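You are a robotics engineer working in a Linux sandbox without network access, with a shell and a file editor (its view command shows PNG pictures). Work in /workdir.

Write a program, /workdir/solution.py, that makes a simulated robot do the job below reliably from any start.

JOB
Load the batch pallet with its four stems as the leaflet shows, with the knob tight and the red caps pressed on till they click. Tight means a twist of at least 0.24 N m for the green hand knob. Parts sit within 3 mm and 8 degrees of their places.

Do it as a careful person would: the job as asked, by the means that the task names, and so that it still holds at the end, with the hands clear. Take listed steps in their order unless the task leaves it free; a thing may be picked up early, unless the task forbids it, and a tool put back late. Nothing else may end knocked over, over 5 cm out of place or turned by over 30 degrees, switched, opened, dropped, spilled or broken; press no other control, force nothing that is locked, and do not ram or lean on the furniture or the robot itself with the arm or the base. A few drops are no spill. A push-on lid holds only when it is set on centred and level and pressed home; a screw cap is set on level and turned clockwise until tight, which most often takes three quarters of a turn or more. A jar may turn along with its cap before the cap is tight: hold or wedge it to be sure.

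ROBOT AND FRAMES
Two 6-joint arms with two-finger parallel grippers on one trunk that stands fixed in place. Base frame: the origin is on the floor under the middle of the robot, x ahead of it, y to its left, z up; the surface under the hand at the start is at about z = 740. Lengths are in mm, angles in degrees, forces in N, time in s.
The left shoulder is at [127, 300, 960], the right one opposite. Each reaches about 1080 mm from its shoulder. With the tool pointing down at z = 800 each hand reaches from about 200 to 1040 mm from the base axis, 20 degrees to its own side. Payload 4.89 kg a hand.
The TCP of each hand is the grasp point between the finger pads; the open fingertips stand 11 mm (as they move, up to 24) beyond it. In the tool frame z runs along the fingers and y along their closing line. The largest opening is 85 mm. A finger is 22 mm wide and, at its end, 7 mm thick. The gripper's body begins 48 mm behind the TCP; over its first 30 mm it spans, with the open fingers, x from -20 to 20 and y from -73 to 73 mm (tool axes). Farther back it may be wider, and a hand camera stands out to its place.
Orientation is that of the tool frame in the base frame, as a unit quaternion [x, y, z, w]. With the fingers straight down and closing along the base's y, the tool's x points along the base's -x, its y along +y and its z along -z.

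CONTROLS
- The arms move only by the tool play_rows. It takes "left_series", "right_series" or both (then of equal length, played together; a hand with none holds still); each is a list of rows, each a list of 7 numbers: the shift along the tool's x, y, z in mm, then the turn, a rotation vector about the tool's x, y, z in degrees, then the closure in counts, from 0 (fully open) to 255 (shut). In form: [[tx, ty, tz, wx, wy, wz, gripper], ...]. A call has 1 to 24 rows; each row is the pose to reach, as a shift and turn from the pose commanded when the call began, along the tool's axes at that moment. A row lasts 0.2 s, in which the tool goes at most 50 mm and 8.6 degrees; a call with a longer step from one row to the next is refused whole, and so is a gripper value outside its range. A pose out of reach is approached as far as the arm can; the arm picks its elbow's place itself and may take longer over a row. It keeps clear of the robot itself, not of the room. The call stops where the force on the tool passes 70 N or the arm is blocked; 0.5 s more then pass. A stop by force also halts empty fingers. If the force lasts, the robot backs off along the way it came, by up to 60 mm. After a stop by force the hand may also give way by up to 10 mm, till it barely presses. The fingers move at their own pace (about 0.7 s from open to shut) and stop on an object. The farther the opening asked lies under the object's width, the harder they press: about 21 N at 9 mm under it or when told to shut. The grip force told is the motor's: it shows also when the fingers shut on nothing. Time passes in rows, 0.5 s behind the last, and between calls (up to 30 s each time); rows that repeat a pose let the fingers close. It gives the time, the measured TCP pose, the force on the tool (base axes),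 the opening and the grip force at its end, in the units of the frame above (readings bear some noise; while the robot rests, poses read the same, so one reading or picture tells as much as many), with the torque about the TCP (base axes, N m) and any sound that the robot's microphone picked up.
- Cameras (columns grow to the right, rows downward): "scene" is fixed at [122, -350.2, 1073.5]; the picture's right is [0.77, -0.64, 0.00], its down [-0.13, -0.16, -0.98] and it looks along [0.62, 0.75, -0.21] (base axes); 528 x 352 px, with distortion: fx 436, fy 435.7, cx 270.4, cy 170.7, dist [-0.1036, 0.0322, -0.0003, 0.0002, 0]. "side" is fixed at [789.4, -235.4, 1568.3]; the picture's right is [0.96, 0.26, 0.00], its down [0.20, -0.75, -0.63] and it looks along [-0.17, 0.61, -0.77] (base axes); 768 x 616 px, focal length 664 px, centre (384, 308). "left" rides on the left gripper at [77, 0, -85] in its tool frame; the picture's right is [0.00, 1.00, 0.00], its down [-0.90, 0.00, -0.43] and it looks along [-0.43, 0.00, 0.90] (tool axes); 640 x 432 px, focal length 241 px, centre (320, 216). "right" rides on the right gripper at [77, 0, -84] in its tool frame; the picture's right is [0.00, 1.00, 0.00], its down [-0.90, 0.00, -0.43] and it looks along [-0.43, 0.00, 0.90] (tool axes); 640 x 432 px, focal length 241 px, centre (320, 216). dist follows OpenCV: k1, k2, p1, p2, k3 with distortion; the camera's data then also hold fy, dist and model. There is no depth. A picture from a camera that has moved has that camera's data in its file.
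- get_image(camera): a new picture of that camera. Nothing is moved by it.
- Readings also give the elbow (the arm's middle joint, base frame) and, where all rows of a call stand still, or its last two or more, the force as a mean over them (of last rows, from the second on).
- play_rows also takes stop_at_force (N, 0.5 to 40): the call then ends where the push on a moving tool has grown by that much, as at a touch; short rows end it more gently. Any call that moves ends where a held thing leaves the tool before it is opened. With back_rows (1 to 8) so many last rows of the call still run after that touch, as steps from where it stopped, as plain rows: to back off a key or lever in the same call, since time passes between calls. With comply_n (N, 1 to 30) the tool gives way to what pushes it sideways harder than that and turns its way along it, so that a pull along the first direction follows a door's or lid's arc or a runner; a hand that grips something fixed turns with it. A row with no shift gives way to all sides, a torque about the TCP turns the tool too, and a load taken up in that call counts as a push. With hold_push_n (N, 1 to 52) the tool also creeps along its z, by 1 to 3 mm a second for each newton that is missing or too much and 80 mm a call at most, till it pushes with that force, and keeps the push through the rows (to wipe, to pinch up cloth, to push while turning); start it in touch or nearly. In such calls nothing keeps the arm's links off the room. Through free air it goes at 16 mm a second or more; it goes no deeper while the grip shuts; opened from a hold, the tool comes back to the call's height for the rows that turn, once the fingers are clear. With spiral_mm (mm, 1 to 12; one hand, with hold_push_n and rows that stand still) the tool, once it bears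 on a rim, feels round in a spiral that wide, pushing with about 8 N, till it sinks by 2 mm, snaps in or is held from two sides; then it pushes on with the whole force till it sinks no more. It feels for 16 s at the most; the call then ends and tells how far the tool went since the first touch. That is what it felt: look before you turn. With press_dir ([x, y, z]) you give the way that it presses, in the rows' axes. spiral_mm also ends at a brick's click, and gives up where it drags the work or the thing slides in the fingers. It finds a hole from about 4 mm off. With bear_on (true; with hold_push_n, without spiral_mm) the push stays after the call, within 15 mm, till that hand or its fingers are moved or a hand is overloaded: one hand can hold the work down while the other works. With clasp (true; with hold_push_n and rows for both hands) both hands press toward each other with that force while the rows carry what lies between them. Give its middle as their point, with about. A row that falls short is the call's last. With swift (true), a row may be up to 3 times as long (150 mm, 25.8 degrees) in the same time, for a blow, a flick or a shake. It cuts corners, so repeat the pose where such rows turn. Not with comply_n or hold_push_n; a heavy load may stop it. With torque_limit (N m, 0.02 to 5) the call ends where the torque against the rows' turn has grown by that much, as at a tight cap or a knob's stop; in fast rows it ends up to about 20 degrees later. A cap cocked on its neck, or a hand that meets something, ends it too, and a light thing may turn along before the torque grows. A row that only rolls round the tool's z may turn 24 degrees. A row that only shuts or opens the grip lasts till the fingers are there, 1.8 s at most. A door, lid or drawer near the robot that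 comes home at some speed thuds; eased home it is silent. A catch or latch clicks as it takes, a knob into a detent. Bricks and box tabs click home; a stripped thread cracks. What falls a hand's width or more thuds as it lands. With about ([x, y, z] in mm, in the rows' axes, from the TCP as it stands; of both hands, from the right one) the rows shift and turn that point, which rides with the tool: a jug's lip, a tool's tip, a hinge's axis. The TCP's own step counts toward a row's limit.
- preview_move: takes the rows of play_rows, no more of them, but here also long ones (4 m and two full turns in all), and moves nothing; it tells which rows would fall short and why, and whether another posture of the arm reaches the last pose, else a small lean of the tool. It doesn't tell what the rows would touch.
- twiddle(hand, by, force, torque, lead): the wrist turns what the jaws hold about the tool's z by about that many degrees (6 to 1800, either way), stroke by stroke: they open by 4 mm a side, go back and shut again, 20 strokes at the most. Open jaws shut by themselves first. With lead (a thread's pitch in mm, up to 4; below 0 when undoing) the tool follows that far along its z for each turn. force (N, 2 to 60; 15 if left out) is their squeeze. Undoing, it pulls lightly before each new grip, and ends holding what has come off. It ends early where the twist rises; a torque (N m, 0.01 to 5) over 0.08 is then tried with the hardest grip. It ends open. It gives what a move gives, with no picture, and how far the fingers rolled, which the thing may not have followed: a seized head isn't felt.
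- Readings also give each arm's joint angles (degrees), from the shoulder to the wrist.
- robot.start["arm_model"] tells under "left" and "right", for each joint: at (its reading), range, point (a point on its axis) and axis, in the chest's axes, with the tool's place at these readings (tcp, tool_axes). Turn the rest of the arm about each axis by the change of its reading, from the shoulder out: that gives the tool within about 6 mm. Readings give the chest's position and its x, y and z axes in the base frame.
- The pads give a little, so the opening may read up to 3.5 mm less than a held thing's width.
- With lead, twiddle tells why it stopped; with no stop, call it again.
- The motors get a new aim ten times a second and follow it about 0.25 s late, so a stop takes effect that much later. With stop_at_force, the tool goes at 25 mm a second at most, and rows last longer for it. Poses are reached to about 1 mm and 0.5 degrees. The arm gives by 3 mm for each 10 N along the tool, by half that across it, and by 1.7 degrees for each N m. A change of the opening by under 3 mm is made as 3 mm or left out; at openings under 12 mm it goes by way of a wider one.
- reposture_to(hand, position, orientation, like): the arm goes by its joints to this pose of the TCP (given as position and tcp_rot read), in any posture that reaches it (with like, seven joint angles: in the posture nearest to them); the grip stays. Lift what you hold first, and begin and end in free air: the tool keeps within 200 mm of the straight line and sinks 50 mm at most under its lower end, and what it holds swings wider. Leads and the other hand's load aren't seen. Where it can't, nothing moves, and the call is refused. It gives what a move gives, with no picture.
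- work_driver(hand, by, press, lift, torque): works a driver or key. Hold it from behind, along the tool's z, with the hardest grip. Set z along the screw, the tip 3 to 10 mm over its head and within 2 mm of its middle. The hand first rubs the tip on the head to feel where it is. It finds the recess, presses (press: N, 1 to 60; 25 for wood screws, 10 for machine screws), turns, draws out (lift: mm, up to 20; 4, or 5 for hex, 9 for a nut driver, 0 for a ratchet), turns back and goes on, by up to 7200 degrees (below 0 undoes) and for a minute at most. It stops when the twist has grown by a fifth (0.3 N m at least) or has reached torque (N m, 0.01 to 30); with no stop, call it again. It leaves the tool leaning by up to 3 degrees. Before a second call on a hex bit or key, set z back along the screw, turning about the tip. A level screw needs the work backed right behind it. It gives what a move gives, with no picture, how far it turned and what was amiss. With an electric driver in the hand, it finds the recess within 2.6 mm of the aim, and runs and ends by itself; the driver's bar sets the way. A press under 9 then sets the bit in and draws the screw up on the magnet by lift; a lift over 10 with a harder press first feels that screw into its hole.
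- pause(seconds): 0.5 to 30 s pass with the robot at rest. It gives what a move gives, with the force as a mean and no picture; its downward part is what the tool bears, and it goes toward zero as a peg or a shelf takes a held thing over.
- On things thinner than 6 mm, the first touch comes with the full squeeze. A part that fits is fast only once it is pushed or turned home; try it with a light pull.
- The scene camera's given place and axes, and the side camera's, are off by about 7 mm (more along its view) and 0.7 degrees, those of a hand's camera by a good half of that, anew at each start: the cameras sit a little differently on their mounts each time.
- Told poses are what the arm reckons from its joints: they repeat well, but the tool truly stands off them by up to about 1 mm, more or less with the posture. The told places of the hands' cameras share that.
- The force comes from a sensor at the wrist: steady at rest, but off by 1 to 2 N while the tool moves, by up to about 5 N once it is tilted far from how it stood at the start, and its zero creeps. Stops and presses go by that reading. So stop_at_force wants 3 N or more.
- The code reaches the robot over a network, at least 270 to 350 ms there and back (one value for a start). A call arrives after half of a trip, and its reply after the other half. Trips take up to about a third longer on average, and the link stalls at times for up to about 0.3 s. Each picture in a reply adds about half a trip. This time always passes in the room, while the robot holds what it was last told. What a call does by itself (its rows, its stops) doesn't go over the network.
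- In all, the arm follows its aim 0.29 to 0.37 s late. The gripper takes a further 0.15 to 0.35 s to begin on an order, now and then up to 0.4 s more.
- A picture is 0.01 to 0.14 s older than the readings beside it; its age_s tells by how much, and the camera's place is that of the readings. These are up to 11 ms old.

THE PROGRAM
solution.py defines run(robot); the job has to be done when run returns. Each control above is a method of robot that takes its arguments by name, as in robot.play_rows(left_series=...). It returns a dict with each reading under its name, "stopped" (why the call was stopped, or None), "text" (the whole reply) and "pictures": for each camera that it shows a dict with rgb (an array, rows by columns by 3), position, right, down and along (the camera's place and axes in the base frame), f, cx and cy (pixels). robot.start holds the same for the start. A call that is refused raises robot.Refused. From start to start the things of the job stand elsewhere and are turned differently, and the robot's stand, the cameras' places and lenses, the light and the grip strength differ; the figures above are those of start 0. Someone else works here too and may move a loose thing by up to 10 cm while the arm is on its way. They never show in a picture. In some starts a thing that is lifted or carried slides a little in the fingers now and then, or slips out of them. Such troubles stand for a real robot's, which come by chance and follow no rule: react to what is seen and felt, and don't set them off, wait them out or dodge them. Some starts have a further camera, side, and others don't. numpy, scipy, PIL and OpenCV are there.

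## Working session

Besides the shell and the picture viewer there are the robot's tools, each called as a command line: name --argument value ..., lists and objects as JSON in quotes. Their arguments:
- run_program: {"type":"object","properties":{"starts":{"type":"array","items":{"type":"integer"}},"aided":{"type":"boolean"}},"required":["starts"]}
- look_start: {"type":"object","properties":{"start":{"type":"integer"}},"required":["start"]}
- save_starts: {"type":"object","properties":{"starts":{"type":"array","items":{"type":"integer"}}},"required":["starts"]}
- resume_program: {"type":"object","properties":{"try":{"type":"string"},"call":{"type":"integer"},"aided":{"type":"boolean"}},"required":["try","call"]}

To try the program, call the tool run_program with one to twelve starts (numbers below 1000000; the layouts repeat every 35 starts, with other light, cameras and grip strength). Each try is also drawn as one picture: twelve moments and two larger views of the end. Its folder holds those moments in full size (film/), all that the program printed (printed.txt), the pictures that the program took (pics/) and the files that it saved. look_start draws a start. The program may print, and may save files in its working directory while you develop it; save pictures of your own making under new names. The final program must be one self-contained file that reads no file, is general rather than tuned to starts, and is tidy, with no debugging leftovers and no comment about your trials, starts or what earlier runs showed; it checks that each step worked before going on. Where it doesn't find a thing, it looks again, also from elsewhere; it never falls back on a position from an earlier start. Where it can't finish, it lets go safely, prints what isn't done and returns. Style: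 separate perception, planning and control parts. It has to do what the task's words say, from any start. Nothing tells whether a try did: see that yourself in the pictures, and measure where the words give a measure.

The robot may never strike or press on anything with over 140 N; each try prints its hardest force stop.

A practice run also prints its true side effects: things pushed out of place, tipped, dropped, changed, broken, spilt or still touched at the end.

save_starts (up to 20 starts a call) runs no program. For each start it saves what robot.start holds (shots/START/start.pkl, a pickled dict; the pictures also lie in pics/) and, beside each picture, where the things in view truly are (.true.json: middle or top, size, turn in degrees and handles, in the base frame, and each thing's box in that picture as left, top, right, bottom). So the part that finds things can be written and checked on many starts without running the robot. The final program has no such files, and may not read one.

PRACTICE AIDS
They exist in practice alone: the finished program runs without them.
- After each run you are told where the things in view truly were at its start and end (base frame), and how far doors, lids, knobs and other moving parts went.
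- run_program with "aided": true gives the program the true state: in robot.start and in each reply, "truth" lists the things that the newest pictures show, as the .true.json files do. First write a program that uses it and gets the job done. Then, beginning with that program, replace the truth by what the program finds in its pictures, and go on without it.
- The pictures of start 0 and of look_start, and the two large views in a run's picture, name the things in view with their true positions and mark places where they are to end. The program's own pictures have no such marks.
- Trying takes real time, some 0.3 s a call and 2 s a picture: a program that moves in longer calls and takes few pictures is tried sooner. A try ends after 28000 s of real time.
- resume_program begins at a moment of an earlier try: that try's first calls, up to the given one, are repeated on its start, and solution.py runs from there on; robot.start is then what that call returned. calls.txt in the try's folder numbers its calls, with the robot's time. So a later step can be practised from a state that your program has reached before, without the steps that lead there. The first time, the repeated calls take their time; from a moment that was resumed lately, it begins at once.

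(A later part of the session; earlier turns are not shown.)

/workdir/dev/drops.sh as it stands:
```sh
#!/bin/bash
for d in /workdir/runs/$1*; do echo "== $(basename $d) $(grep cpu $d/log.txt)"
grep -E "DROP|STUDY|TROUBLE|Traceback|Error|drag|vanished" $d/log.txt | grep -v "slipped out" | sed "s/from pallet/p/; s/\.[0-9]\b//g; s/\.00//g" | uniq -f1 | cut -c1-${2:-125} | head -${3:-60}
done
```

```bash
cd /workdir; cat src/c_plan.py
```

```text
# =================================================================================================
# Planning: the arm's linkage, clearances, viewpoints, grasps and routes
# =================================================================================================

FAR, NEAR, CLOSE = 325.0, 225.0, 160.0  # the camera's distances from what it views
STAND_OFF = 58.0  # how far before a grasp, and after a release, the hand stops to look
STEEPEST_LEAN = 62.0
MARGINS = (6, 4, 2)  # room beside the fingers, from comfortable to tight
RELEASE = 9.0  # by how much the jaws open to let go
CORNER_DIP = 2.4  # how far the leading corner of a tipped foot lies under its two neighbours


def tool_pose(position, yaw=0.0, lean=(0.0, 0.0)):
    """The tool pointing down, turned by yaw (0: camera toward the robot), then leant."""
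    return shift(*position) @ turn(*lean) @ turn(z=yaw) @ FINGERS_DOWN


def lean_of(tool):
    return tilt_of(tool @ FINGERS_DOWN)


def yaw_and_lean(tool):
    """The yaw and the lean from which tool_pose builds this pose."""
    axis = np.cross(-UP, tool[:3, 2])
    lean = axis[:2] / max(np.linalg.norm(axis), 1e-9) * lean_of(tool)
    return bearing((turn(*-lean) @ tool @ FINGERS_DOWN)[:3, 0]), lean


def raised(pose, height):
    return shift(z=height) @ pose


def backed(tool, distance=STAND_OFF):
    return tool @ shift(z=-distance)


@dataclass
class Posture:
    swing: float  # the bearing of the arm's plane
    roll: float  # the last joint's angle
    slack: float  # how much farther the arm could stretch
    forearm: np.ndarray  # the centres of the balls of Linkage.FOREARM
    wrist: np.ndarray  # the centres of the two wrist joints


class Linkage:
    """The arm's kinematics with the elbow up, from the model that the robot tells."""

    FOREARM = np.array([60, 52, 46, 46, 46, 60, 72, 72, 72, 72, 72])  # radii, from the elbow on
    WRIST = 62.0

    def __init__(self, start, side):
        model = start["arm_model"][side]
        points, axes = np.array(model["point"]) + start["chest position"], np.array(model["axis"])
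        self.base = np.r_[points[0, :2], points[1, 2]]
        wrist = points[5] + axes[5] * ((points[6] - points[5]) @ axes[5])
        self.upper, self.fore = (np.linalg.norm(np.cross(points[b] - points[a], axes[1]))
                                 for a, b in ((1, 3), (3, 4)))
        self.elbow_aside, self.wrist_aside = (np.array([points[3], wrist]) - self.base) @ axes[1]
        self.wrist_link = np.linalg.norm(wrist - points[5])
        self.tool_length = np.linalg.norm(np.add(model["tcp"], start["chest position"]) - wrist)

    def wrist(self, tool):
        return apply(tool, (0, 0, -self.tool_length))

    def solve(self, tool):
        """The posture that reaches the tool's pose, or None."""
        wrist = self.wrist(tool)
        distance = apart(wrist, self.base)
        if distance < abs(self.wrist_aside) + 60:
            return None
        swing = bearing(wrist - self.base) - np.degrees(np.arcsin(self.wrist_aside / distance))
        ahead, left = heading(swing), heading(swing + 90)
        bend_axis = np.cross(tool[:3, 2], left)
        if np.linalg.norm(bend_axis) < 0.4:
            return None
        bend_axis /= np.linalg.norm(bend_axis)
        knuckle = wrist - self.wrist_link * bend_axis
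        out, up = (knuckle - self.base) @ ahead, knuckle[2] - self.base[2]
        span = np.hypot(out, up)
        if not 200 < span < self.upper + self.fore:
            return None
        rise = np.arctan2(up, out) + np.arccos(
            (self.upper ** 2 + span ** 2 - self.fore ** 2) / (2 * self.upper * span))
        elbow = self.base + self.upper * (np.cos(rise) * ahead + np.sin(rise) * UP)
        forearm = np.linspace(elbow, knuckle - self.wrist_aside * left, len(self.FOREARM))
        roll = -np.degrees(np.arctan2(bend_axis @ tool[:3, 1], -bend_axis @ tool[:3, 0]))
        return Posture(swing, roll, self.upper + self.fore - span,
                       forearm + self.elbow_aside * left, np.array([knuckle, wrist]))

    def swung_in(self, tool, most):
        """The tool's pose once the whole arm has turned, if need be, to swing no farther left."""
        posture = self.solve(tool)
        return turned_about(self.base, turn(z=min(most - posture.swing, 0) if posture else 0)) @ tool

    def path(self, start, goal, stride=30.0):
        """Poses from start to goal: the wrist goes straight and its last joint stays in range."""
        ends = []
        for tool in (start, goal):
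            yaw, lean = yaw_and_lean(tool)
            posture = self.solve(tool)
            if posture:
                yaw = posture.swing + posture.roll + wrapped(yaw - posture.swing - posture.roll)
            ends.append(np.r_[self.wrist(tool)[:2], tool[2, 3], yaw, lean])
        change = ends[1] - ends[0]
        count = max(np.linalg.norm(goal[:3, 3] - start[:3, 3]) / stride,
                    (abs(change[3]) + np.linalg.norm(change[4:])) / 8.0, 0.5)
        poses = []
        for x, y, z, yaw, *lean in np.linspace(*ends, int(np.ceil(count)) + 1)[1:]:
            tool = tool_pose((0, 0, z), yaw, lean)
            poses.append(shift(*((x, y) - self.wrist(tool)[:2])) @ tool)
        return poses


class Relief:
    """The heights of all that stands on the table, but for the things left out."""

    def __init__(self, scene, left_out=()):
        solids = [apply(thing.pose, solid) for thing in scene.things if thing not in left_out
                  for solid in thing.shape.solids]
        tops = np.zeros(MAP_SHAPE, np.float32)
        for solid in sorted(solids, key=lambda points: points[:, 2].max()):
            outline = cv2.convexHull(np.column_stack(cells(solid)[::-1]))
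            cv2.fillConvexPoly(tops, outline, float(solid[:, 2].max()))
        self.grown = {0: np.maximum(tops, scene.table + scene.floor.heights)}

    def overlap(self, points, margin):
        """How far the points must rise to clear all that lies within the margin beside them."""
        if margin not in self.grown:
            self.grown[margin] = cv2.dilate(self.grown[0], round_brush(margin))
        return float(np.max(self.grown[margin][cells(points)] - points[:, 2]))

    def room(self, level, barred):
        """A map of the distance to all that is higher than the level or barred; negative within."""
        taken = np.uint8((self.grown[0] > level) | barred)
        return CELL * (cv2.distanceTransform(1 - taken, cv2.DIST_L2, 5)
                       - cv2.distanceTransform(taken, cv2.DIST_L2, 5))


@dataclass
class Grasp:
    held: np.ndarray  # the part's pose in the tool frame
    width: float
    rest: np.ndarray  # how the part is turned when this grasp sets it down
    opening: float = 85.0  # that of the jaws as they come
    direct: bool = False  # whether the part can go to its seat in this grasp


def make_grasp(part, grip, side, slant):
    """The grasp that comes at this slant from the part's top, or None if the pads get no hold.

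    The pads cover as much of the grip as they can while they stay above the table, both as the
    part lies now and as it will be set down.
    """
    rotation = turn(z=side) @ turn(y=slant) @ FINGERS_DOWN
    upright = abs(slant) <= STEEPEST_LEAN
    rest = np.eye(4) if upright else turn(y=-90 * np.sign(slant)) @ turn(z=-side)
    middle, half = (grip.low + grip.high) / 2 * UP, (grip.high - grip.low) / 2
    tips = np.array(list(product(np.arange(-12, 13), [0], half - np.arange(0, 20, 0.5))))
    corners = np.array(list(product((-1, 1), (-1, 1), [0]))) * (PAD_HALF_WIDTH, grip.width / 2 + 12, 0)
    reached = middle + apply(rotation, tips[:, None] + corners)
    for up, floor in ((part.pose[2, :3], -np.inf), (rest[2, :3], grip.floor if upright else -np.inf)):
        above = np.all(reached @ up >= max((part.shape.skin @ up).min() + 1, floor), axis=1)
        tips, reached = tips[above], reached[above]
    axis = np.linspace(-half, half, 15)[:, None] * rotation[2, :3] - tips[:, None]
    inside = np.clip(np.minimum(PAD_HALF_WIDTH - abs(axis[..., 0]), -axis[..., 2]), 0, 3)
    cover = inside.mean(axis=1) / 3 * 2 * half - 0.05 * abs(tips[:, 0])
    if not len(cover) or cover.max() < 2.0:
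        return None
    tool = shift(*middle) @ rotation @ shift(*tips[cover.argmax()] - fingertip(grip.width) * UP)
    if hand_shape(round(grip.width)).depth(apply(inverse(tool), part.shape.skin)).max() > 0.7:
        return None
    return Grasp(inverse(tool), grip.width, rest)


def tipped(corner, aside, height, share=1.0):
    """A stem's pose in its seat's frame, tipped by this share onto a corner of its foot.

    That corner stands at the height given, and aside by so much toward the pocket's walls.
    """
    half = STEM.shape.pieces[0].half
    along, across = np.degrees(share * CORNER_DIP / (2 * half)) * corner
    return (shift(*np.multiply(aside, corner), height)
            @ turned_about((*(half * corner), 0), turn(y=along) @ turn(x=-across)))


class Planner:
    """Chooses poses and routes for one arm in the scene as it is known."""

    SIGHT = turn(y=-20)[:3, 2]  # the line of sight, in the tool frame, on which things are viewed
    LEANS = [(0.0, 0.0)] + [tuple(angle * heading(way)[:2])
                            for angle in (15, 30, 45) for way in range(0, 360, 45)]

    def __init__(self, linkage, scene):
        self.linkage, self.scene = linkage, scene

    def reaches(self, tool, spare=1.0):
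        """Tells whether the arm gets there within its joints' ranges and clear of the shelf."""
        posture = self.linkage.solve(tool)
        if not posture or posture.slack < 6 * spare or abs(posture.roll) > 172 - 6 * spare:
            return False
        camera = apply(tool, CAMERA_MOUNT[:3, 3])
        if np.any(np.linalg.norm(posture.forearm - camera, axis=1) < Linkage.FOREARM + 35):
            return False
        centres = np.vstack([posture.forearm, posture.wrist, tool[:3, 3], camera])
        radii = np.r_[Linkage.FOREARM, Linkage.WRIST, Linkage.WRIST, 75, 35]
        return bool(np.all(self.scene.shelf_distance(centres) > radii + 6 + 8 * spare))

    def has_room(self, relief, tool, gap, margin):
        """Tells whether the hand fits there, and the arm can come and go."""
        if (relief.overlap(apply(tool, hand_shape(round(gap)).skin), margin) > -0.5
                or relief.overlap(apply(tool, HAND_BODY.skin), 10) > -6
                or not all(map(self.reaches, (tool, backed(tool), raised(tool, 100))))):
            return False
        return relief.overlap(self.linkage.solve(tool).wrist, 50) < -Linkage.WRIST

    def awkwardness(self, tool):
        return lean_of(tool) + 0.04 * abs(wrapped(yaw_and_lean(tool)[0] - 10))

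    def viewpoint(self, target, distance, yaw, slant):
        """A pose from which the camera sees the target, as near to the distance and turn as may be."""
        relief = Relief(self.scene)
        options = product(range(-180, 180, 20), self.LEANS, range(0, int(FAR - distance) + 1, 35))
        for extra, lean, back in sorted(options, key=lambda o: 0.4 * abs(o[0]) + np.hypot(*o[1]) + 0.2 * o[2]):
            rotation = tool_pose((0, 0, 0), yaw + extra, lean) @ turn(y=-slant)
            sight = apply(rotation, CAMERA_MOUNT[:3, 3] + (distance + back) * self.SIGHT)
            tool = shift(*(target - sight)) @ rotation
            if self.has_room(relief, raised(tool, -15), 85, 16) and self.reaches(tool):
                return tool
        return None

    def route(self, start, goal, gap, load=None):
        """Poses from start to goal over all that is in the way; a load is carried low."""
        relief = Relief(self.scene, [load] if load else [])
        points = np.vstack([hand_shape(round(gap)).skin, HAND_BODY.skin])[::3]
        if load:
            points = np.vstack([points, apply(inverse(start) @ load.pose, load.shape.skin)])
        beside, above = (16, 14) if load else (30, 25)
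        low = self.scene.table + Floor.CLUTTER
        centre = tool_pose((*(self.linkage.base[:2] + (560, -130)), self.scene.table + 160))
        ways = [[]] + [[self.linkage.swung_in(end, most) for end in (start, goal)] for most in (20, 12, 0)]
        for way in ways + [[ways[2][0], centre, ways[2][1]]]:
            stops = [start, *way, goal]
            level = [start] + [pose for leg in zip(stops, stops[1:]) for pose in self.linkage.path(*leg)]
            heights = np.array([pose[2, 3] for pose in level])
            needed = heights + above + [max(relief.overlap(moved, beside), low - moved[:, 2].min())
                                        for moved in (apply(pose, points) for pose in level)]
            steps = abs(np.subtract.outer(*[np.arange(len(level))] * 2))
            needed = np.max(needed - 25 * np.maximum(steps - 1, 0), axis=1)
            poses = [raised(pose, max(lift, 0)) for pose, lift in zip(level, needed - heights)]
            if all(self.reaches(pose, spare=0) for pose in poses[2:]):
                return poses[:1] + poses + poses[-1:] + [goal]
        return None

    def best_put(self, part, grasp, places):
        """Of the poses that the part may end in, the one that suits the hand best, or None."""
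        relief, back = Relief(self.scene, [part]), inverse(grasp.held)
        for margin in MARGINS:
            for group in places:
                for place in sorted(group, key=lambda pose: self.awkwardness(pose @ back)):
                    if self.has_room(relief, place @ back, grasp.width + RELEASE, margin):
                        return place
        return None

    def onto_seat(self, part, grasp, seat):
        yaws = range(0, 360, 180 if part.kind.oblong else 5)
        return self.best_put(part, grasp, [[self.scene.pose_of(seat) @ turn(z=yaw) for yaw in yaws]])

    def corners(self, part, grasp, seat, spin):
        """The corners by which a stem can enter its nest, the handiest first."""
        relief, options = Relief(self.scene, [part]), []
        for corner in product((1, -1), repeat=2):
            tool = self.scene.pose_of(seat) @ tipped(corner, 0, seat.way_in) @ spin @ inverse(grasp.held)
            options.append((not self.has_room(relief, tool, grasp.width, 3), lean_of(tool), corner))
        return [corner for cramped, _, corner in sorted(options) if cramped == min(options)[0]]

    def clearings(self, part):
        """Points on the table, near the part, with room for it and within a plumb hand's reach."""
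        table = self.scene.table
        room = Relief(self.scene, [part]).room(table + 1, ~self.scene.floor.bare)
        spots = self.linkage.base[:2] + list(product(range(400, 741, 20), range(-340, 161, 20)))
        merit = np.minimum(room[cells(spots)], 75) - 0.05 * np.hypot(*(spots - part.middle[:2]).T)
        chosen = []
        for spot in spots[np.argsort(-merit)]:
            if (len(chosen) < 4 and all(apart(spot, other) > 60 for other in chosen)
                    and all(self.reaches(tool_pose((*spot, table + z)), 2) for z in (20, 90, 190))):
                chosen.append(spot)
        return [(*spot, table) for spot in chosen if room[cells(spot)] > part.shape.radius + 12]

    def onto_table(self, part, grasp, drops=(0,)):
        """Where the grasp can put the part down; a lying one so that it can be stood up from there."""
        relief = Relief(self.scene, [part])

        def handy(place):
            way = bearing(place[:3, 2])
            tool = tool_pose(place[:3, 3] + 30 * (UP + heading(way)), way, 45 * heading(way + 90)[:2])
            return place[2, 2] > 0.5 or self.has_room(relief, tool, 30, 4)

        groups = [[resting(part.kind, turn(z=yaw) @ grasp.rest, spot) for yaw in range(0, 360, 20)]
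                  for spot in self.clearings(part)]
        groups = [list(filter(handy, group)) for group in groups]
        return self.best_put(part, grasp, [[raised(place, drop) for place in group]
                                           for drop in drops for group in groups])

    def grasp_options(self, part):
        """The (rank, grip, side, slant) of the ways to come at the part, the handiest first.

        Rank 0 is straight from the part's top and rank 1 aslant, both by the grip that suits the
        seat. Rank 2 can still stand the part up on the table, and rank 3 only lay it down.
        """
        options = []
        for index, grip in enumerate(part.kind.grips):
            for side, slant in product(grip.sides, range(-150, 151, 10)):
                tool = part.pose @ turn(z=side) @ turn(y=slant) @ FINGERS_DOWN
                if lean_of(tool) > STEEPEST_LEAN or abs(tool[2, 1]) > 0.45:
                    continue
                lying = abs(slant) > STEEPEST_LEAN
                rank = 3 if lying else 2 if index or (slant and part.kind is KNOB) else int(slant != 0)
                cost = (self.awkwardness(tool) + 100 * abs(tool[2, 1]) + 15 * index
                        + 2 * max(lean_of(tool), abs(abs(slant) - 90 * lying))
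                        + 4 * (part.kind.oblong and side % 180 > 0))
                options.append((cost, (rank, grip, side, slant)))
        return [option for _, option in sorted(options, key=lambda item: item[0])]

    def grasp(self, part, seat):
        """The best grasp to take the part to its seat or, failing that, to a better rest."""
        options, relief, made, puts = self.grasp_options(part), Relief(self.scene, [part]), {}, {}
        for worst, margin, (rank, grip, side, slant) in product(range(4), MARGINS, options):
            if rank > worst:
                continue
            if (grip, side, slant) not in made:
                made[grip, side, slant] = make_grasp(part, grip, side, slant)
            grasp, opening = made[grip, side, slant], grip.width + 2 * margin + 5
            direct = worst < 2 and tilt_of(part.pose) < 10
            if not grasp or not self.has_room(relief, part.pose @ inverse(grasp.held), opening, margin):
                continue
            key = direct, grip, slant, side if part.kind.oblong else 0
            if key not in puts:
                puts[key] = self.onto_seat(part, grasp, seat) if direct else self.onto_table(part, grasp)
            if puts[key] is not None:
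                return replace(grasp, opening=opening, direct=direct)
        return None

    def drag(self, part):
        """Where the shut fingertips press on a hemmed-in part, and their shift to more room; or None."""
        relief, skin = Relief(self.scene, [part]), apply(part.pose, part.shape.skin)
        room = relief.room(skin[:, 2].min() + 3, ~self.scene.floor.open)
        ways = []
        for length, way in product((25, 40, 60), range(0, 360, 15)):
            rooms = [room[cells(skin + step * heading(way))].min() for step in spaced(0, length, 4)]
            if min(rooms) > min(rooms[0], 6) - 2.5 and rooms[-1] > rooms[0] + 4:
                ways.append((0.15 * length - min(rooms[-1], 35), length * heading(way)))
        level = np.linalg.norm(skin[:, None, :2] - skin[:, :2], axis=-1)
        crest = skin[skin[:, 2] > np.max(np.where(level < 9, skin[:, 2], 0), axis=1) - 0.7]
        touches = product(crest[np.unique(crest[:, :2] // 10, axis=0, return_index=True)[1]],
                          ((0, 0), (8, 0), (-8, 0), (0, 5), (0, -5)), range(0, 360, 20), self.LEANS[:17])
        tools = [(apart(point, part.middle) + 2 * np.hypot(*spot), tool_pose(point, yaw, lean)
                  @ shift(*spot, -fingertip(0))) for point, spot, yaw, lean in touches]
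        for _, tool in sorted(tools, key=lambda option: option[0] + self.awkwardness(option[1])):
            if ways and self.has_room(relief, tool, 0, 2):
                for _, way in sorted(ways, key=lambda option: option[0]):
                    if all(self.has_room(relief, shift(*k * way / 3) @ tool, 0, 2) for k in (1, 2, 3)):
                        return tool, way
        return None

    def choice(self, seat):
        """The loose part that is best taken for the seat, with its grasp; that may be None."""
        parts = sorted((thing for thing in self.scene.loose if thing.kind is seat.kind),
                       key=lambda part: apart(part.middle, self.scene.pallet.middle))
        best = parts[0], None
        for part in parts:
            grasp = self.grasp(part, seat)
            if grasp and grasp.direct:
                return part, grasp
            if grasp and not best[1]:
                best = part, grasp
        return best
```

run_program --starts '[20,25,26,28]' --aided true

```text
start 20: the program ran to its end; ended at 2285 s after 908 calls; force stops 0; side effects: none; picture: runs/025_start20/film.png
truly, at the start (base frame, mm): round batch pallet middle [642.0, 411.0, 780.0], turned -88.0 degrees; blue stem nest middle [690.0, 769.0, 751.0], turned 90.0 degrees; blasted stem middle [785.0, 90.0, 780.0], turned -121.0 degrees; blue stem nest middle [519.0, 603.0, 751.0], turned 11.0 degrees; blasted stem middle [512.0, 252.0, 780.0], turned 101.0 degrees; blue stem nest middle [408.0, 372.0, 751.0], turned 177.0 degrees; blasted stem middle [534.0, 128.0, 780.0], turned 143.0 degrees; blue stem nest middle [550.0, 732.0, 751.0], turned 77.0 degrees; blasted stem middle [726.0, 107.0, 780.0], turned -151.0 degrees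; black clamp disc middle [635.0, 614.0, 750.0], turned 144.0 degrees; thick brass washer middle [735.0, 651.0, 744.0], turned 107.0 degrees; yellow batch peg middle [364.0, 109.0, 758.0], turned 113.0 degrees; red masking cap middle [538.0, 296.0, 748.0], turned 35.0 degrees; red masking cap middle [398.0, 213.0, 748.0], turned -178.0 degrees; red masking cap middle [465.0, 291.0, 748.0], turned 154.0 degrees; red masking cap middle [416.0, 274.0, 748.0], turned -34.0 degrees
truly, at the end (base frame, mm): round batch pallet middle [642.0, 411.0, 780.0], turned -88.0 degrees; blue stem nest middle [640.0, 466.0, 765.0], turned 92.0 degrees; blasted stem middle [587.0, 409.0, 806.0], turned -177.0 degrees; blue stem nest middle [587.0, 409.0, 765.0], turned -178.0 degrees; blasted stem middle [645.0, 355.0, 806.0], turned -89.0 degrees; blue stem nest middle [645.0, 355.0, 765.0], turned -88.0 degrees; blasted stem middle [698.0, 412.0, 806.0], turned -178.0 degrees; blue stem nest middle [698.0, 412.0, 765.0], turned 2.0 degrees; blasted stem middle [640.0, 465.0, 806.0], turned -88.0 degrees; black clamp disc middle [643.0, 410.0, 788.0], turned 166.0 degrees; thick brass washer middle [642.0, 411.0, 802.0], turned -126.0 degrees; yellow batch peg middle [596.0, 360.0, 766.0], turned 160.0 degrees; red masking cap middle [645.0, 356.0, 842.0], turned 32.0 degrees; red masking cap middle [640.0, 465.0, 842.0], turned 86.0 degrees; red masking cap middle [587.0, 409.0, 842.0], turned 117.0 degrees; red masking cap middle [698.0, 412.0, 842.0], turned 8.0 degrees
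Looking again: the part slipped out of the fingers.
Looking again: the part slipped out of the fingers.
Looking again: the part slipped out of the fingers.
Looking again: the part slipped out of the fingers.
Looking again: the part slipped out of the fingers.
Looking again: the part slipped out of the fingers.
Looking again: the part slipped out of the fingers.
Looking again: the part slipped out of the fingers.
Looking again: the part slipped out of the fingers.
The pallet is loaded.

start 25: the program ran to its end; ended at 2086 s after 805 calls; force stops 0; side effects: none; picture: runs/025_start25/film.png
truly, at the start (base frame, mm): round batch pallet middle [585.0, 452.0, 780.0], turned -88.0 degrees; blue stem nest middle [721.0, 682.0, 751.0], turned 164.0 degrees; blasted stem middle [548.0, 240.0, 780.0], turned -169.0 degrees; blue stem nest middle [586.0, 726.0, 751.0], turned -33.0 degrees; blasted stem middle [743.0, 260.0, 780.0], turned 45.0 degrees; blue stem nest middle [524.0, 619.0, 751.0], turned 111.0 degrees; blasted stem middle [500.0, 261.0, 780.0], turned -107.0 degrees; blue stem nest middle [720.0, 554.0, 751.0], turned 56.0 degrees; blasted stem middle [507.0, 185.0, 780.0], turned 175.0 degrees; black clamp disc middle [635.0, 604.0, 750.0], turned -91.0 degrees; thick brass washer middle [720.0, 776.0, 744.0], turned 170.0 degrees; yellow batch peg middle [436.0, 242.0, 758.0], turned -112.0 degrees; red masking cap middle [438.0, 464.0, 748.0], turned -126.0 degrees; red masking cap middle [479.0, 219.0, 748.0], turned -103.0 degrees; red masking cap middle [554.0, 313.0, 748.0], turned 37.0 degrees; red masking cap middle [387.0, 371.0, 748.0], turned -116.0 degrees
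truly, at the end (base frame, mm): round batch pallet middle [585.0, 452.0, 780.0], turned -88.0 degrees; blue stem nest middle [583.0, 507.0, 765.0], turned -89.0 degrees; blasted stem middle [586.0, 397.0, 806.0], turned -88.0 degrees; blue stem nest middle [530.0, 451.0, 765.0], turned 1.0 degrees; blasted stem middle [640.0, 453.0, 806.0], turned 2.0 degrees; blue stem nest middle [640.0, 454.0, 765.0], turned -178.0 degrees; blasted stem middle [530.0, 451.0, 806.0], turned -179.0 degrees; blue stem nest middle [587.0, 397.0, 765.0], turned 92.0 degrees; blasted stem middle [584.0, 507.0, 806.0], turned -89.0 degrees; black clamp disc middle [585.0, 453.0, 788.0], turned -114.0 degrees; thick brass washer middle [585.0, 453.0, 802.0], turned -149.0 degrees; yellow batch peg middle [538.0, 403.0, 766.0], turned -45.0 degrees; red masking cap middle [640.0, 453.0, 842.0], turned -84.0 degrees; red masking cap middle [584.0, 507.0, 842.0], turned -153.0 degrees; red masking cap middle [586.0, 397.0, 842.0], turned 54.0 degrees; red masking cap middle [530.0, 451.0, 842.0], turned -157.0 degrees
Looking again: the part slipped out of the fingers.
Looking again: the part slipped out of the fingers.
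Looking again: the part slipped out of the fingers.
Looking again: the part slipped out of the fingers.
Looking again: the part slipped out of the fingers.
Looking again: the part slipped out of the fingers.
Looking again: the part slipped out of the fingers.
Looking again: the part slipped out of the fingers.
The pallet is loaded.

start 26: the program ran to its end; ended at 2382 s after 633 calls; force stops 0; side effects: none; picture: runs/025_start26/film.png
truly, at the start (base frame, mm): round batch pallet middle [602.0, 452.0, 780.0], turned -91.0 degrees; blue stem nest middle [360.0, 595.0, 751.0], turned -42.0 degrees; blasted stem middle [362.0, 264.0, 780.0], turned 107.0 degrees; blue stem nest middle [767.0, 802.0, 751.0], turned 99.0 degrees; blasted stem middle [751.0, 174.0, 780.0], turned 57.0 degrees; blue stem nest middle [416.0, 334.0, 751.0], turned 128.0 degrees; blasted stem middle [604.0, 60.0, 780.0], turned 136.0 degrees; blue stem nest middle [530.0, 738.0, 751.0], turned -142.0 degrees; blasted stem middle [488.0, 287.0, 780.0], turned -65.0 degrees; black clamp disc middle [626.0, 636.0, 750.0], turned -61.0 degrees; thick brass washer middle [556.0, 830.0, 744.0], turned 100.0 degrees; yellow batch peg middle [520.0, 177.0, 758.0], turned -27.0 degrees; red masking cap middle [527.0, 217.0, 748.0], turned -169.0 degrees; red masking cap middle [549.0, 316.0, 748.0], turned -130.0 degrees; red masking cap middle [459.0, 67.0, 748.0], turned -126.0 degrees; red masking cap middle [400.0, 117.0, 748.0], turned -52.0 degrees
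truly, at the end (base frame, mm): round batch pallet middle [602.0, 452.0, 780.0], turned -91.0 degrees; blue stem nest middle [547.0, 453.0, 765.0], turned -2.0 degrees; blasted stem middle [362.0, 264.0, 780.0], turned 107.0 degrees; blue stem nest middle [603.0, 507.0, 765.0], turned 89.0 degrees; blasted stem middle [751.0, 174.0, 780.0], turned 57.0 degrees; blue stem nest middle [600.0, 397.0, 765.0], turned -92.0 degrees; blasted stem middle [604.0, 60.0, 780.0], turned 136.0 degrees; blue stem nest middle [657.0, 450.0, 765.0], turned 178.0 degrees; blasted stem middle [609.0, 305.0, 762.0], turned -66.0 degrees; black clamp disc middle [626.0, 636.0, 750.0], turned -61.0 degrees; yellow batch peg middle [520.0, 177.0, 758.0], turned -27.0 degrees; red masking cap middle [527.0, 217.0, 748.0], turned -169.0 degrees; red masking cap middle [590.0, 305.0, 749.0], turned -129.0 degrees; red masking cap middle [459.0, 67.0, 748.0], turned -126.0 degrees; red masking cap middle [400.0, 117.0, 748.0], turned -52.0 degrees; green hand knob middle [383.0, 712.0, 751.0], turned -42.0 degrees
Looking again: the part slipped out of the fingers.
Looking again: the part slipped out of the fingers.
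Looking again: the part slipped out of the fingers.
Stopped: not found: stem, cap.
Not done: 4 x stem, 1 x disc, 1 x washer, 1 x knob, 4 x cap, 1 x peg

start 28: the program ran to its end; ended at 1953 s after 799 calls; force stops 0; side effects: none; picture: runs/025_start28/film.png
truly, at the start (base frame, mm): round batch pallet middle [468.0, 308.0, 780.0], turned 62.0 degrees; blue stem nest middle [596.0, 541.0, 751.0], turned -161.0 degrees; blasted stem middle [648.0, 466.0, 780.0], turned 67.0 degrees; blue stem nest middle [846.0, 645.0, 751.0], turned 148.0 degrees; blasted stem middle [807.0, 71.0, 780.0], turned 4.0 degrees; blue stem nest middle [759.0, 637.0, 751.0], turned -160.0 degrees; blasted stem middle [604.0, 21.0, 780.0], turned -7.0 degrees; blue stem nest middle [705.0, 437.0, 751.0], turned -118.0 degrees; blasted stem middle [566.0, 126.0, 780.0], turned 28.0 degrees; black clamp disc middle [548.0, 766.0, 750.0], turned -135.0 degrees; thick brass washer middle [497.0, 460.0, 744.0], turned -100.0 degrees; yellow batch peg middle [626.0, 185.0, 758.0], turned 73.0 degrees; red masking cap middle [534.0, 608.0, 748.0], turned 87.0 degrees; red masking cap middle [670.0, -9.0, 748.0], turned 104.0 degrees; red masking cap middle [524.0, 66.0, 748.0], turned 113.0 degrees; red masking cap middle [619.0, 255.0, 748.0], turned -15.0 degrees
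truly, at the end (base frame, mm): round batch pallet middle [468.0, 308.0, 780.0], turned 62.0 degrees; blue stem nest middle [494.0, 357.0, 765.0], turned -118.0 degrees; blasted stem middle [419.0, 334.0, 806.0], turned -28.0 degrees; blue stem nest middle [442.0, 260.0, 765.0], turned -118.0 degrees; blasted stem middle [442.0, 260.0, 806.0], turned 62.0 degrees; blue stem nest middle [419.0, 334.0, 765.0], turned 152.0 degrees; blasted stem middle [516.0, 282.0, 806.0], turned 153.0 degrees; blue stem nest middle [516.0, 282.0, 765.0], turned -28.0 degrees; blasted stem middle [456.0, 140.0, 780.0], turned 22.0 degrees; black clamp disc middle [468.0, 308.0, 789.0], turned -117.0 degrees; thick brass washer middle [474.0, 372.0, 766.0], turned -64.0 degrees; yellow batch peg middle [626.0, 185.0, 758.0], turned 73.0 degrees; red masking cap middle [478.0, 648.0, 748.0], turned 94.0 degrees; red masking cap middle [670.0, -9.0, 748.0], turned 104.0 degrees; red masking cap middle [524.0, 66.0, 748.0], turned 113.0 degrees; red masking cap middle [619.0, 255.0, 748.0], turned -15.0 degrees
Looking again: the part slipped out of the fingers.
Looking again: the fingers met something on the way to the nest.
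Looking again: the part slipped out of the fingers.
Looking again: the part slipped out of the fingers.
Looking again: the part slipped out of the fingers.
Looking again: the part slipped out of the fingers.
Looking again: the part slipped out of the fingers.
Looking again: the stem didn't go into its seat.
Looking again: the stem didn't go into its seat.
Looking again: the part slipped out of the fingers.
Looking again: the stem didn't go into its seat.
Stopped: a step keeps failing.
Not done: 1 x stem, 1 x washer, 1 x knob, 4 x cap, 1 x peg
```

```bash
cd /workdir; dev/drops.sh 025 140 50
```

```text
== 025_start20 [908] cpu 147.0
[46] DROP nest 6 14 [599 445 857] p 56 0
[70] STUDY nest [546 512 751] got [546 512 751] 180 51 truth [nest 545 512 751 180 52] 6
[141] STUDY nest [480 460 760] got [480 460 760] 90 -120 truth [nest 479 460 760 90 -120] 5
[166] STUDY nest [480 460 750] got [480 460 751] 0 0 truth [nest 480 461 751 0 -160] 6
[191] DROP stem 2 25 [531 265 874] p 183 0
[214] STUDY stem [522 258 780] got [522 258 780] 0 0 truth [stem 522 258 780 0 111] 6
[264] DROP stem 8 16 [667 355 951] p 60 0
[288] STUDY stem [682 291 780] got [682 291 780] 0 0 truth [stem 681 291 780 0 -119] 5
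[317] DROP stem 2 16 [739 164 913] p 264 0
[340] STUDY stem [770 120 780] got [770 120 780] 0 0 truth [stem 769 120 780 0 -129] 5
[387] DROP washer 6 13 [670 484 884] p 78 0
[410] STUDY washer [688 522 744] got [687 522 744] 0 0 truth [sher 687 523 744 0 122] 1.79
[470] DROP cap 4 9 [627 344 888] p 68 0
[493] STUDY cap [612 334 770] got [612 334 770] 0 180 truth [ cap 612 335 770 0 35] 2
[520] DROP cap 4 13 [582 351 889] p 84 0
[543] STUDY cap [565 359 748] got [565 359 748] 180 0.01 truth [ cap 564 359 748 180 134] 1.87
[572] DROP cap 5 16 [510 330 838] p 155 0
[595] STUDY cap [471 260 748] got [470 260 748] 180 0.03 truth [ cap 470 261 748 180 148] 1.87
[621] STUDY cap [459 79 747] got [460 80 749] 90 -140 truth [ cap 459 80 748 90 130] 1.91
[647] STUDY cap [459 80 748] got [460 80 748] 0 180 truth [ cap 459 80 748 0 64] 1.88
[665] drag cap [565 359 748] [[556 359 781] [20 [0 -0]] [-40 0 0]]
[669] dragged [516 359 774] None [0, -0, 1]
[687] STUDY cap [566 358 748] got [566 358 748] 180 0.03 truth [ cap 566 358 748 180 131] 1.96
[687] drag cap [566 358 748] [[566 349 781] [-60 [-0 -0]] [-38 -10 0]]
[692] dragged [527 339 777] None [0, -1, 2]
[710] STUDY cap [566 358 748] got [566 358 748] 180 -0.01 truth [ cap 565 359 748 180 131] 1.94
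[710] drag cap [566 358 748] [[557 358 781] [-60 [-0 -0]] [-38 -10 0]]
[715] dragged [519 348 775] None [1, -0, 2]
[733] STUDY cap [566 357 748] got [566 357 748] 180 -0.01 truth [ cap 565 358 748 180 123] 1.92
[733] drag cap [566 357 748] [[562 350 781] [40 [0 -0]] [-38 -10 0]]
[737] dragged [522 339 779] None [1, -0, 2]
[755] STUDY cap [542 352 748] got [541 352 748] 180 0.02 truth [ cap 541 352 748 180 125] 1.95
[781] STUDY cap [479 440 747] got [482 439 749] 90 -119 truth [ cap 481 439 749 90 150] 1.95
[806] STUDY cap [480 440 747] got [480 440 748] 0 180 truth [ cap 480 440 748 0 100] 2
[833] DROP peg 8 15 [540 297 826] p 153 0
[856] STUDY peg [547 315 749] got [547 315 749] 90 -129 truth [ peg 547 315 749 90 141] 2
[881] STUDY peg [479 440 758] got [479 440 759] 0.46 -152 truth [ peg 478 440 758 0 128] 4
== 025_start25 [805] cpu 164.1
[118] DROP stem 4 9 [572 373 880] p 79 0
[142] STUDY stem [526 264 751] got [525 265 751] 97 -107 truth [stem 525 267 751 98 73] 6
[170] DROP stem 1 11 [718 307 873] p 195 0
[193] STUDY stem [743 256 780] got [742 256 780] 0 0 truth [stem 742 258 780 0 45] 6
[257] STUDY stem [479 99 780] got [479 99 780] 0 0 truth [stem 480 101 780 0 -160] 5
[285] DROP disc 4 10 [600 494 892] p 46 0
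[308] STUDY disc [627 553 750] got [624 553 769] 25 52 truth [disc 624 555 768 26 -80] 22
[333] STUDY disc [459 560 750] got [459 560 750] 0 0 truth [disc 458 562 750 0 -134] 1.19
[361] DROP washer 4 16 [669 651 806] p 216 0
[384] STUDY washer [693 708 744] got [693 708 745] 0.97 -126 truth [sher 692 710 744 0 -179] 3
[452] DROP cap 2 9 [571 353 888] p 98 0
[475] STUDY cap [558 324 748] got [558 325 748] 0 -179 truth [ cap 558 327 748 0 32] 1.92
[519] DROP cap 6 12 [540 475 887] p 51 0
[544] STUDY cap [400 432 749] got [400 432 749] 90 -163 truth [ cap 399 434 749 90 -72] 1.92
[587] STUDY cap [460 340 748] got [461 339 749] 90 -120 truth [ cap 460 341 749 90 -29] 2
[613] STUDY cap [459 339 748] got [459 339 748] 0 -179 truth [ cap 459 341 748 0 161] 1.86
[623] DROP cap 2 9 [495 395 863] p 106 0
[646] STUDY cap [469 359 748] got [469 359 748] 0 0 truth [ cap 469 361 748 0 163] 2
[675] DROP peg 5 10 [523 379 864] p 95 0
[698] STUDY peg [633 -8 749] none truth [ peg 375 23 749 90 -118] 4
[708] STUDY peg [645 -32 749] none truth [ peg 375 23 749 90 -118] 4
[718] STUDY peg [647 -30 749] none truth [ peg 375 23 749 90 -118] 4
[752] STUDY peg [375 21 749] got [375 21 750] 89 -27 truth [ peg 375 23 749 90 -118] 4
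[778] STUDY peg [459 79 758] got [460 80 759] 0.13 -134 truth [ peg 460 82 758 0 -76] 4
== 025_start26 [633] cpu 1539.0
[47] DROP nest 7 21 [498 360 817] p 137 0
[71] STUDY nest [472 354 751] got [472 354 751] 0 0 truth [nest 472 355 751 0 172] 6
[97] DROP nest 8 15 [581 484 866] p 38 0
[120] STUDY nest [467 492 752] got [467 491 752] 90 151 truth [nest 467 493 752 90 -119] 5
[176] STUDY nest [460 540 752] got [459 540 752] 90 140 truth [nest 459 541 752 90 -130] 5
[203] STUDY nest [460 540 751] got [459 540 751] 0 0 truth [nest 459 541 751 0 -80] 6
[228] DROP stem 8 23 [538 336 873] p 131 0
[231]    vanished cap [549 315 748] 0.05/32
[251] STUDY cap [590 304 748] none truth [ cap 590 305 749 2 -129] 3
[261] STUDY cap [571 -79 749] none truth [stem 604 60 780 0 136] 3
[270] STUDY stem [552 -63 747] none truth [stem 604 60 780 0 136] 67
[279] STUDY stem [542 -33 780] none truth [stem 604 60 780 0 136] 62
[288] STUDY stem [691 240 747] none truth [stem 751 174 780 0 57] 61
[304] STUDY stem [553 -63 747] none truth [stem 604 60 780 0 136] 59
[313] STUDY cap [591 304 748] none truth [ cap 590 305 749 2 -129] 3
[323] STUDY cap [572 -76 749] none truth [stem 604 60 780 0 136] 3
[332] STUDY cap [569 -92 749] none truth [stem 604 60 780 0 136] 3
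[341] STUDY stem [547 -66 747] none truth [stem 604 60 780 0 136] 63
[357] STUDY stem [628 238 747] none truth [stem 609 305 762 86 -66] 60
[367] STUDY stem [709 272 747] none truth [stem 609 305 762 86 -66] 62
[377] STUDY stem [619 454 795] none truth [llet 602 452 780 0 -91] 65
[393] STUDY stem [628 238 747] none truth [stem 609 305 762 86 -66] 63
[403] STUDY stem [624 453 795] none truth [llet 602 452 780 0 -91] 63
[413] STUDY stem [703 242 751] none truth [stem 751 174 780 0 57] 61
[447] STUDY cap [590 304 748] none truth [ cap 590 305 749 2 -129] 3
[457] STUDY cap [568 -64 749] none truth [stem 604 60 780 0 136] 3
[466] STUDY cap [553 -45 749] none truth [stem 604 60 780 0 136] 3
[475] STUDY stem [552 -64 751] none truth [stem 604 60 780 0 136] 62
[484] STUDY stem [539 -79 747] none truth [stem 604 60 780 0 136] 58
[493] STUDY stem [523 -81 747] none truth [ cap 459 67 748 0 -126] 61
[524] STUDY cap [590 304 748] none truth [ cap 590 305 749 2 -129] 3
[534] STUDY stem [522 -79 747] none truth [ cap 459 67 748 0 -126] 67
[543] STUDY stem [522 -79 747] none truth [ cap 459 67 748 0 -126] 65
[552] STUDY stem [620 216 780] none truth [stem 609 305 762 86 -66] 61
[586] STUDY cap [570 -91 749] none truth [stem 604 60 780 0 136] 3
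[595] STUDY cap [517 -117 749] none truth [ cap 459 67 748 0 -126] 3
[604] STUDY cap [590 304 748] none truth [ cap 590 305 749 2 -129] 3
[614] STUDY stem [507 -65 751] none truth [ cap 459 67 748 0 -126] 65
[623] STUDY stem [522 -81 747] none truth [ cap 459 67 748 0 -126] 66
[632] STUDY stem [522 -81 747] none truth [ cap 459 67 748 0 -126] 64
== 025_start28 [799] cpu 306.6
[47] DROP nest 3 11 [544 448 816] p 160 0
[70] STUDY nest [566 486 751] got [566 486 751] 0 0 truth [nest 567 487 751 0 -150] 6
[91] TROUBLE the fingers met something on the way to the nest
[116] STUDY nest [704 437 751] got [704 437 751] 0 0 truth [nest 705 437 751 0 -118] 5
[178] STUDY nest [680 341 751] got [679 340 751] 0 0 truth [nest 680 341 751 0 -79] 6
[241] DROP stem 5 13 [505 163 873] p 149 0
[264] STUDY stem [491 100 751] got [491 99 751] 97 -165 truth [stem 492 100 751 98 -165] 6
[308] STUDY stem [459 140 781] got [458 139 780] 0 0 truth [stem 459 140 780 0 20] 5
[318] DROP stem 5 10 [507 261 880] p 61 0
[341] STUDY stem [486 183 747] got [488 183 747] 89 -87 truth [stem 489 184 747 89 3] 6
[367] STUDY stem [460 139 772] got [438 138 747] 89 -172 truth [stem 439 138 747 89 -81] 59
[393] STUDY stem [460 140 781] got [459 140 780] 0 0 truth [stem 459 141 780 0 -80] 5
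[421] DROP disc 8 19 [503 508 842] p 204 0
[431]    vanished cap [533 607 748] 0.24/33
[444] STUDY disc [512 563 750] got [512 563 750] 0 0 truth [disc 513 564 750 0 -137] 1.09
[455] STUDY cap [477 647 748] got [477 647 748] 0 0 truth [ cap 478 648 748 0 94] 1.87
[483] DROP washer 5 10 [471 329 885] p 22 0
[506] STUDY washer [474 371 766] got [473 371 766] 0 0 truth [sher 474 372 766 0 -64] 1.85
[506] drag washer [473 371 766] [[462 368 794] [0 [0 -0]] [-28 28 0]]
[535] STUDY stem [401 387 747] got [403 389 759] 110 143 truth [stem 404 389 759 111 -126] 59
[563] STUDY stem [460 560 746] got [460 560 747] 89 -99 truth [stem 461 561 747 89 -10] 5
[590] STUDY stem [460 560 781] got [460 559 780] 0 0 truth [stem 460 560 780 0 -79] 5
[614] TROUBLE the stem didn't go into its seat
[639] STUDY stem [460 139 780] got [460 139 780] 0 0 truth [stem 461 140 780 0 2] 5
[664] TROUBLE the stem didn't go into its seat
[689] STUDY stem [461 140 775] got [457 140 780] 0 0 truth [stem 457 140 780 0 1] 5
[699] DROP stem 3 11 [475 247 951] p 60 0
[722] STUDY stem [561 227 751] got [561 228 751] 97 14 truth [stem 561 228 751 98 -166] 5
[748] STUDY stem [460 139 780] got [461 140 780] 0 0 truth [stem 462 141 780 0 21] 5
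[773] TROUBLE the stem didn't go into its seat
[798] STUDY stem [460 140 773] got [456 139 780] 0 0 truth [stem 456 140 780 0 22] 5
```

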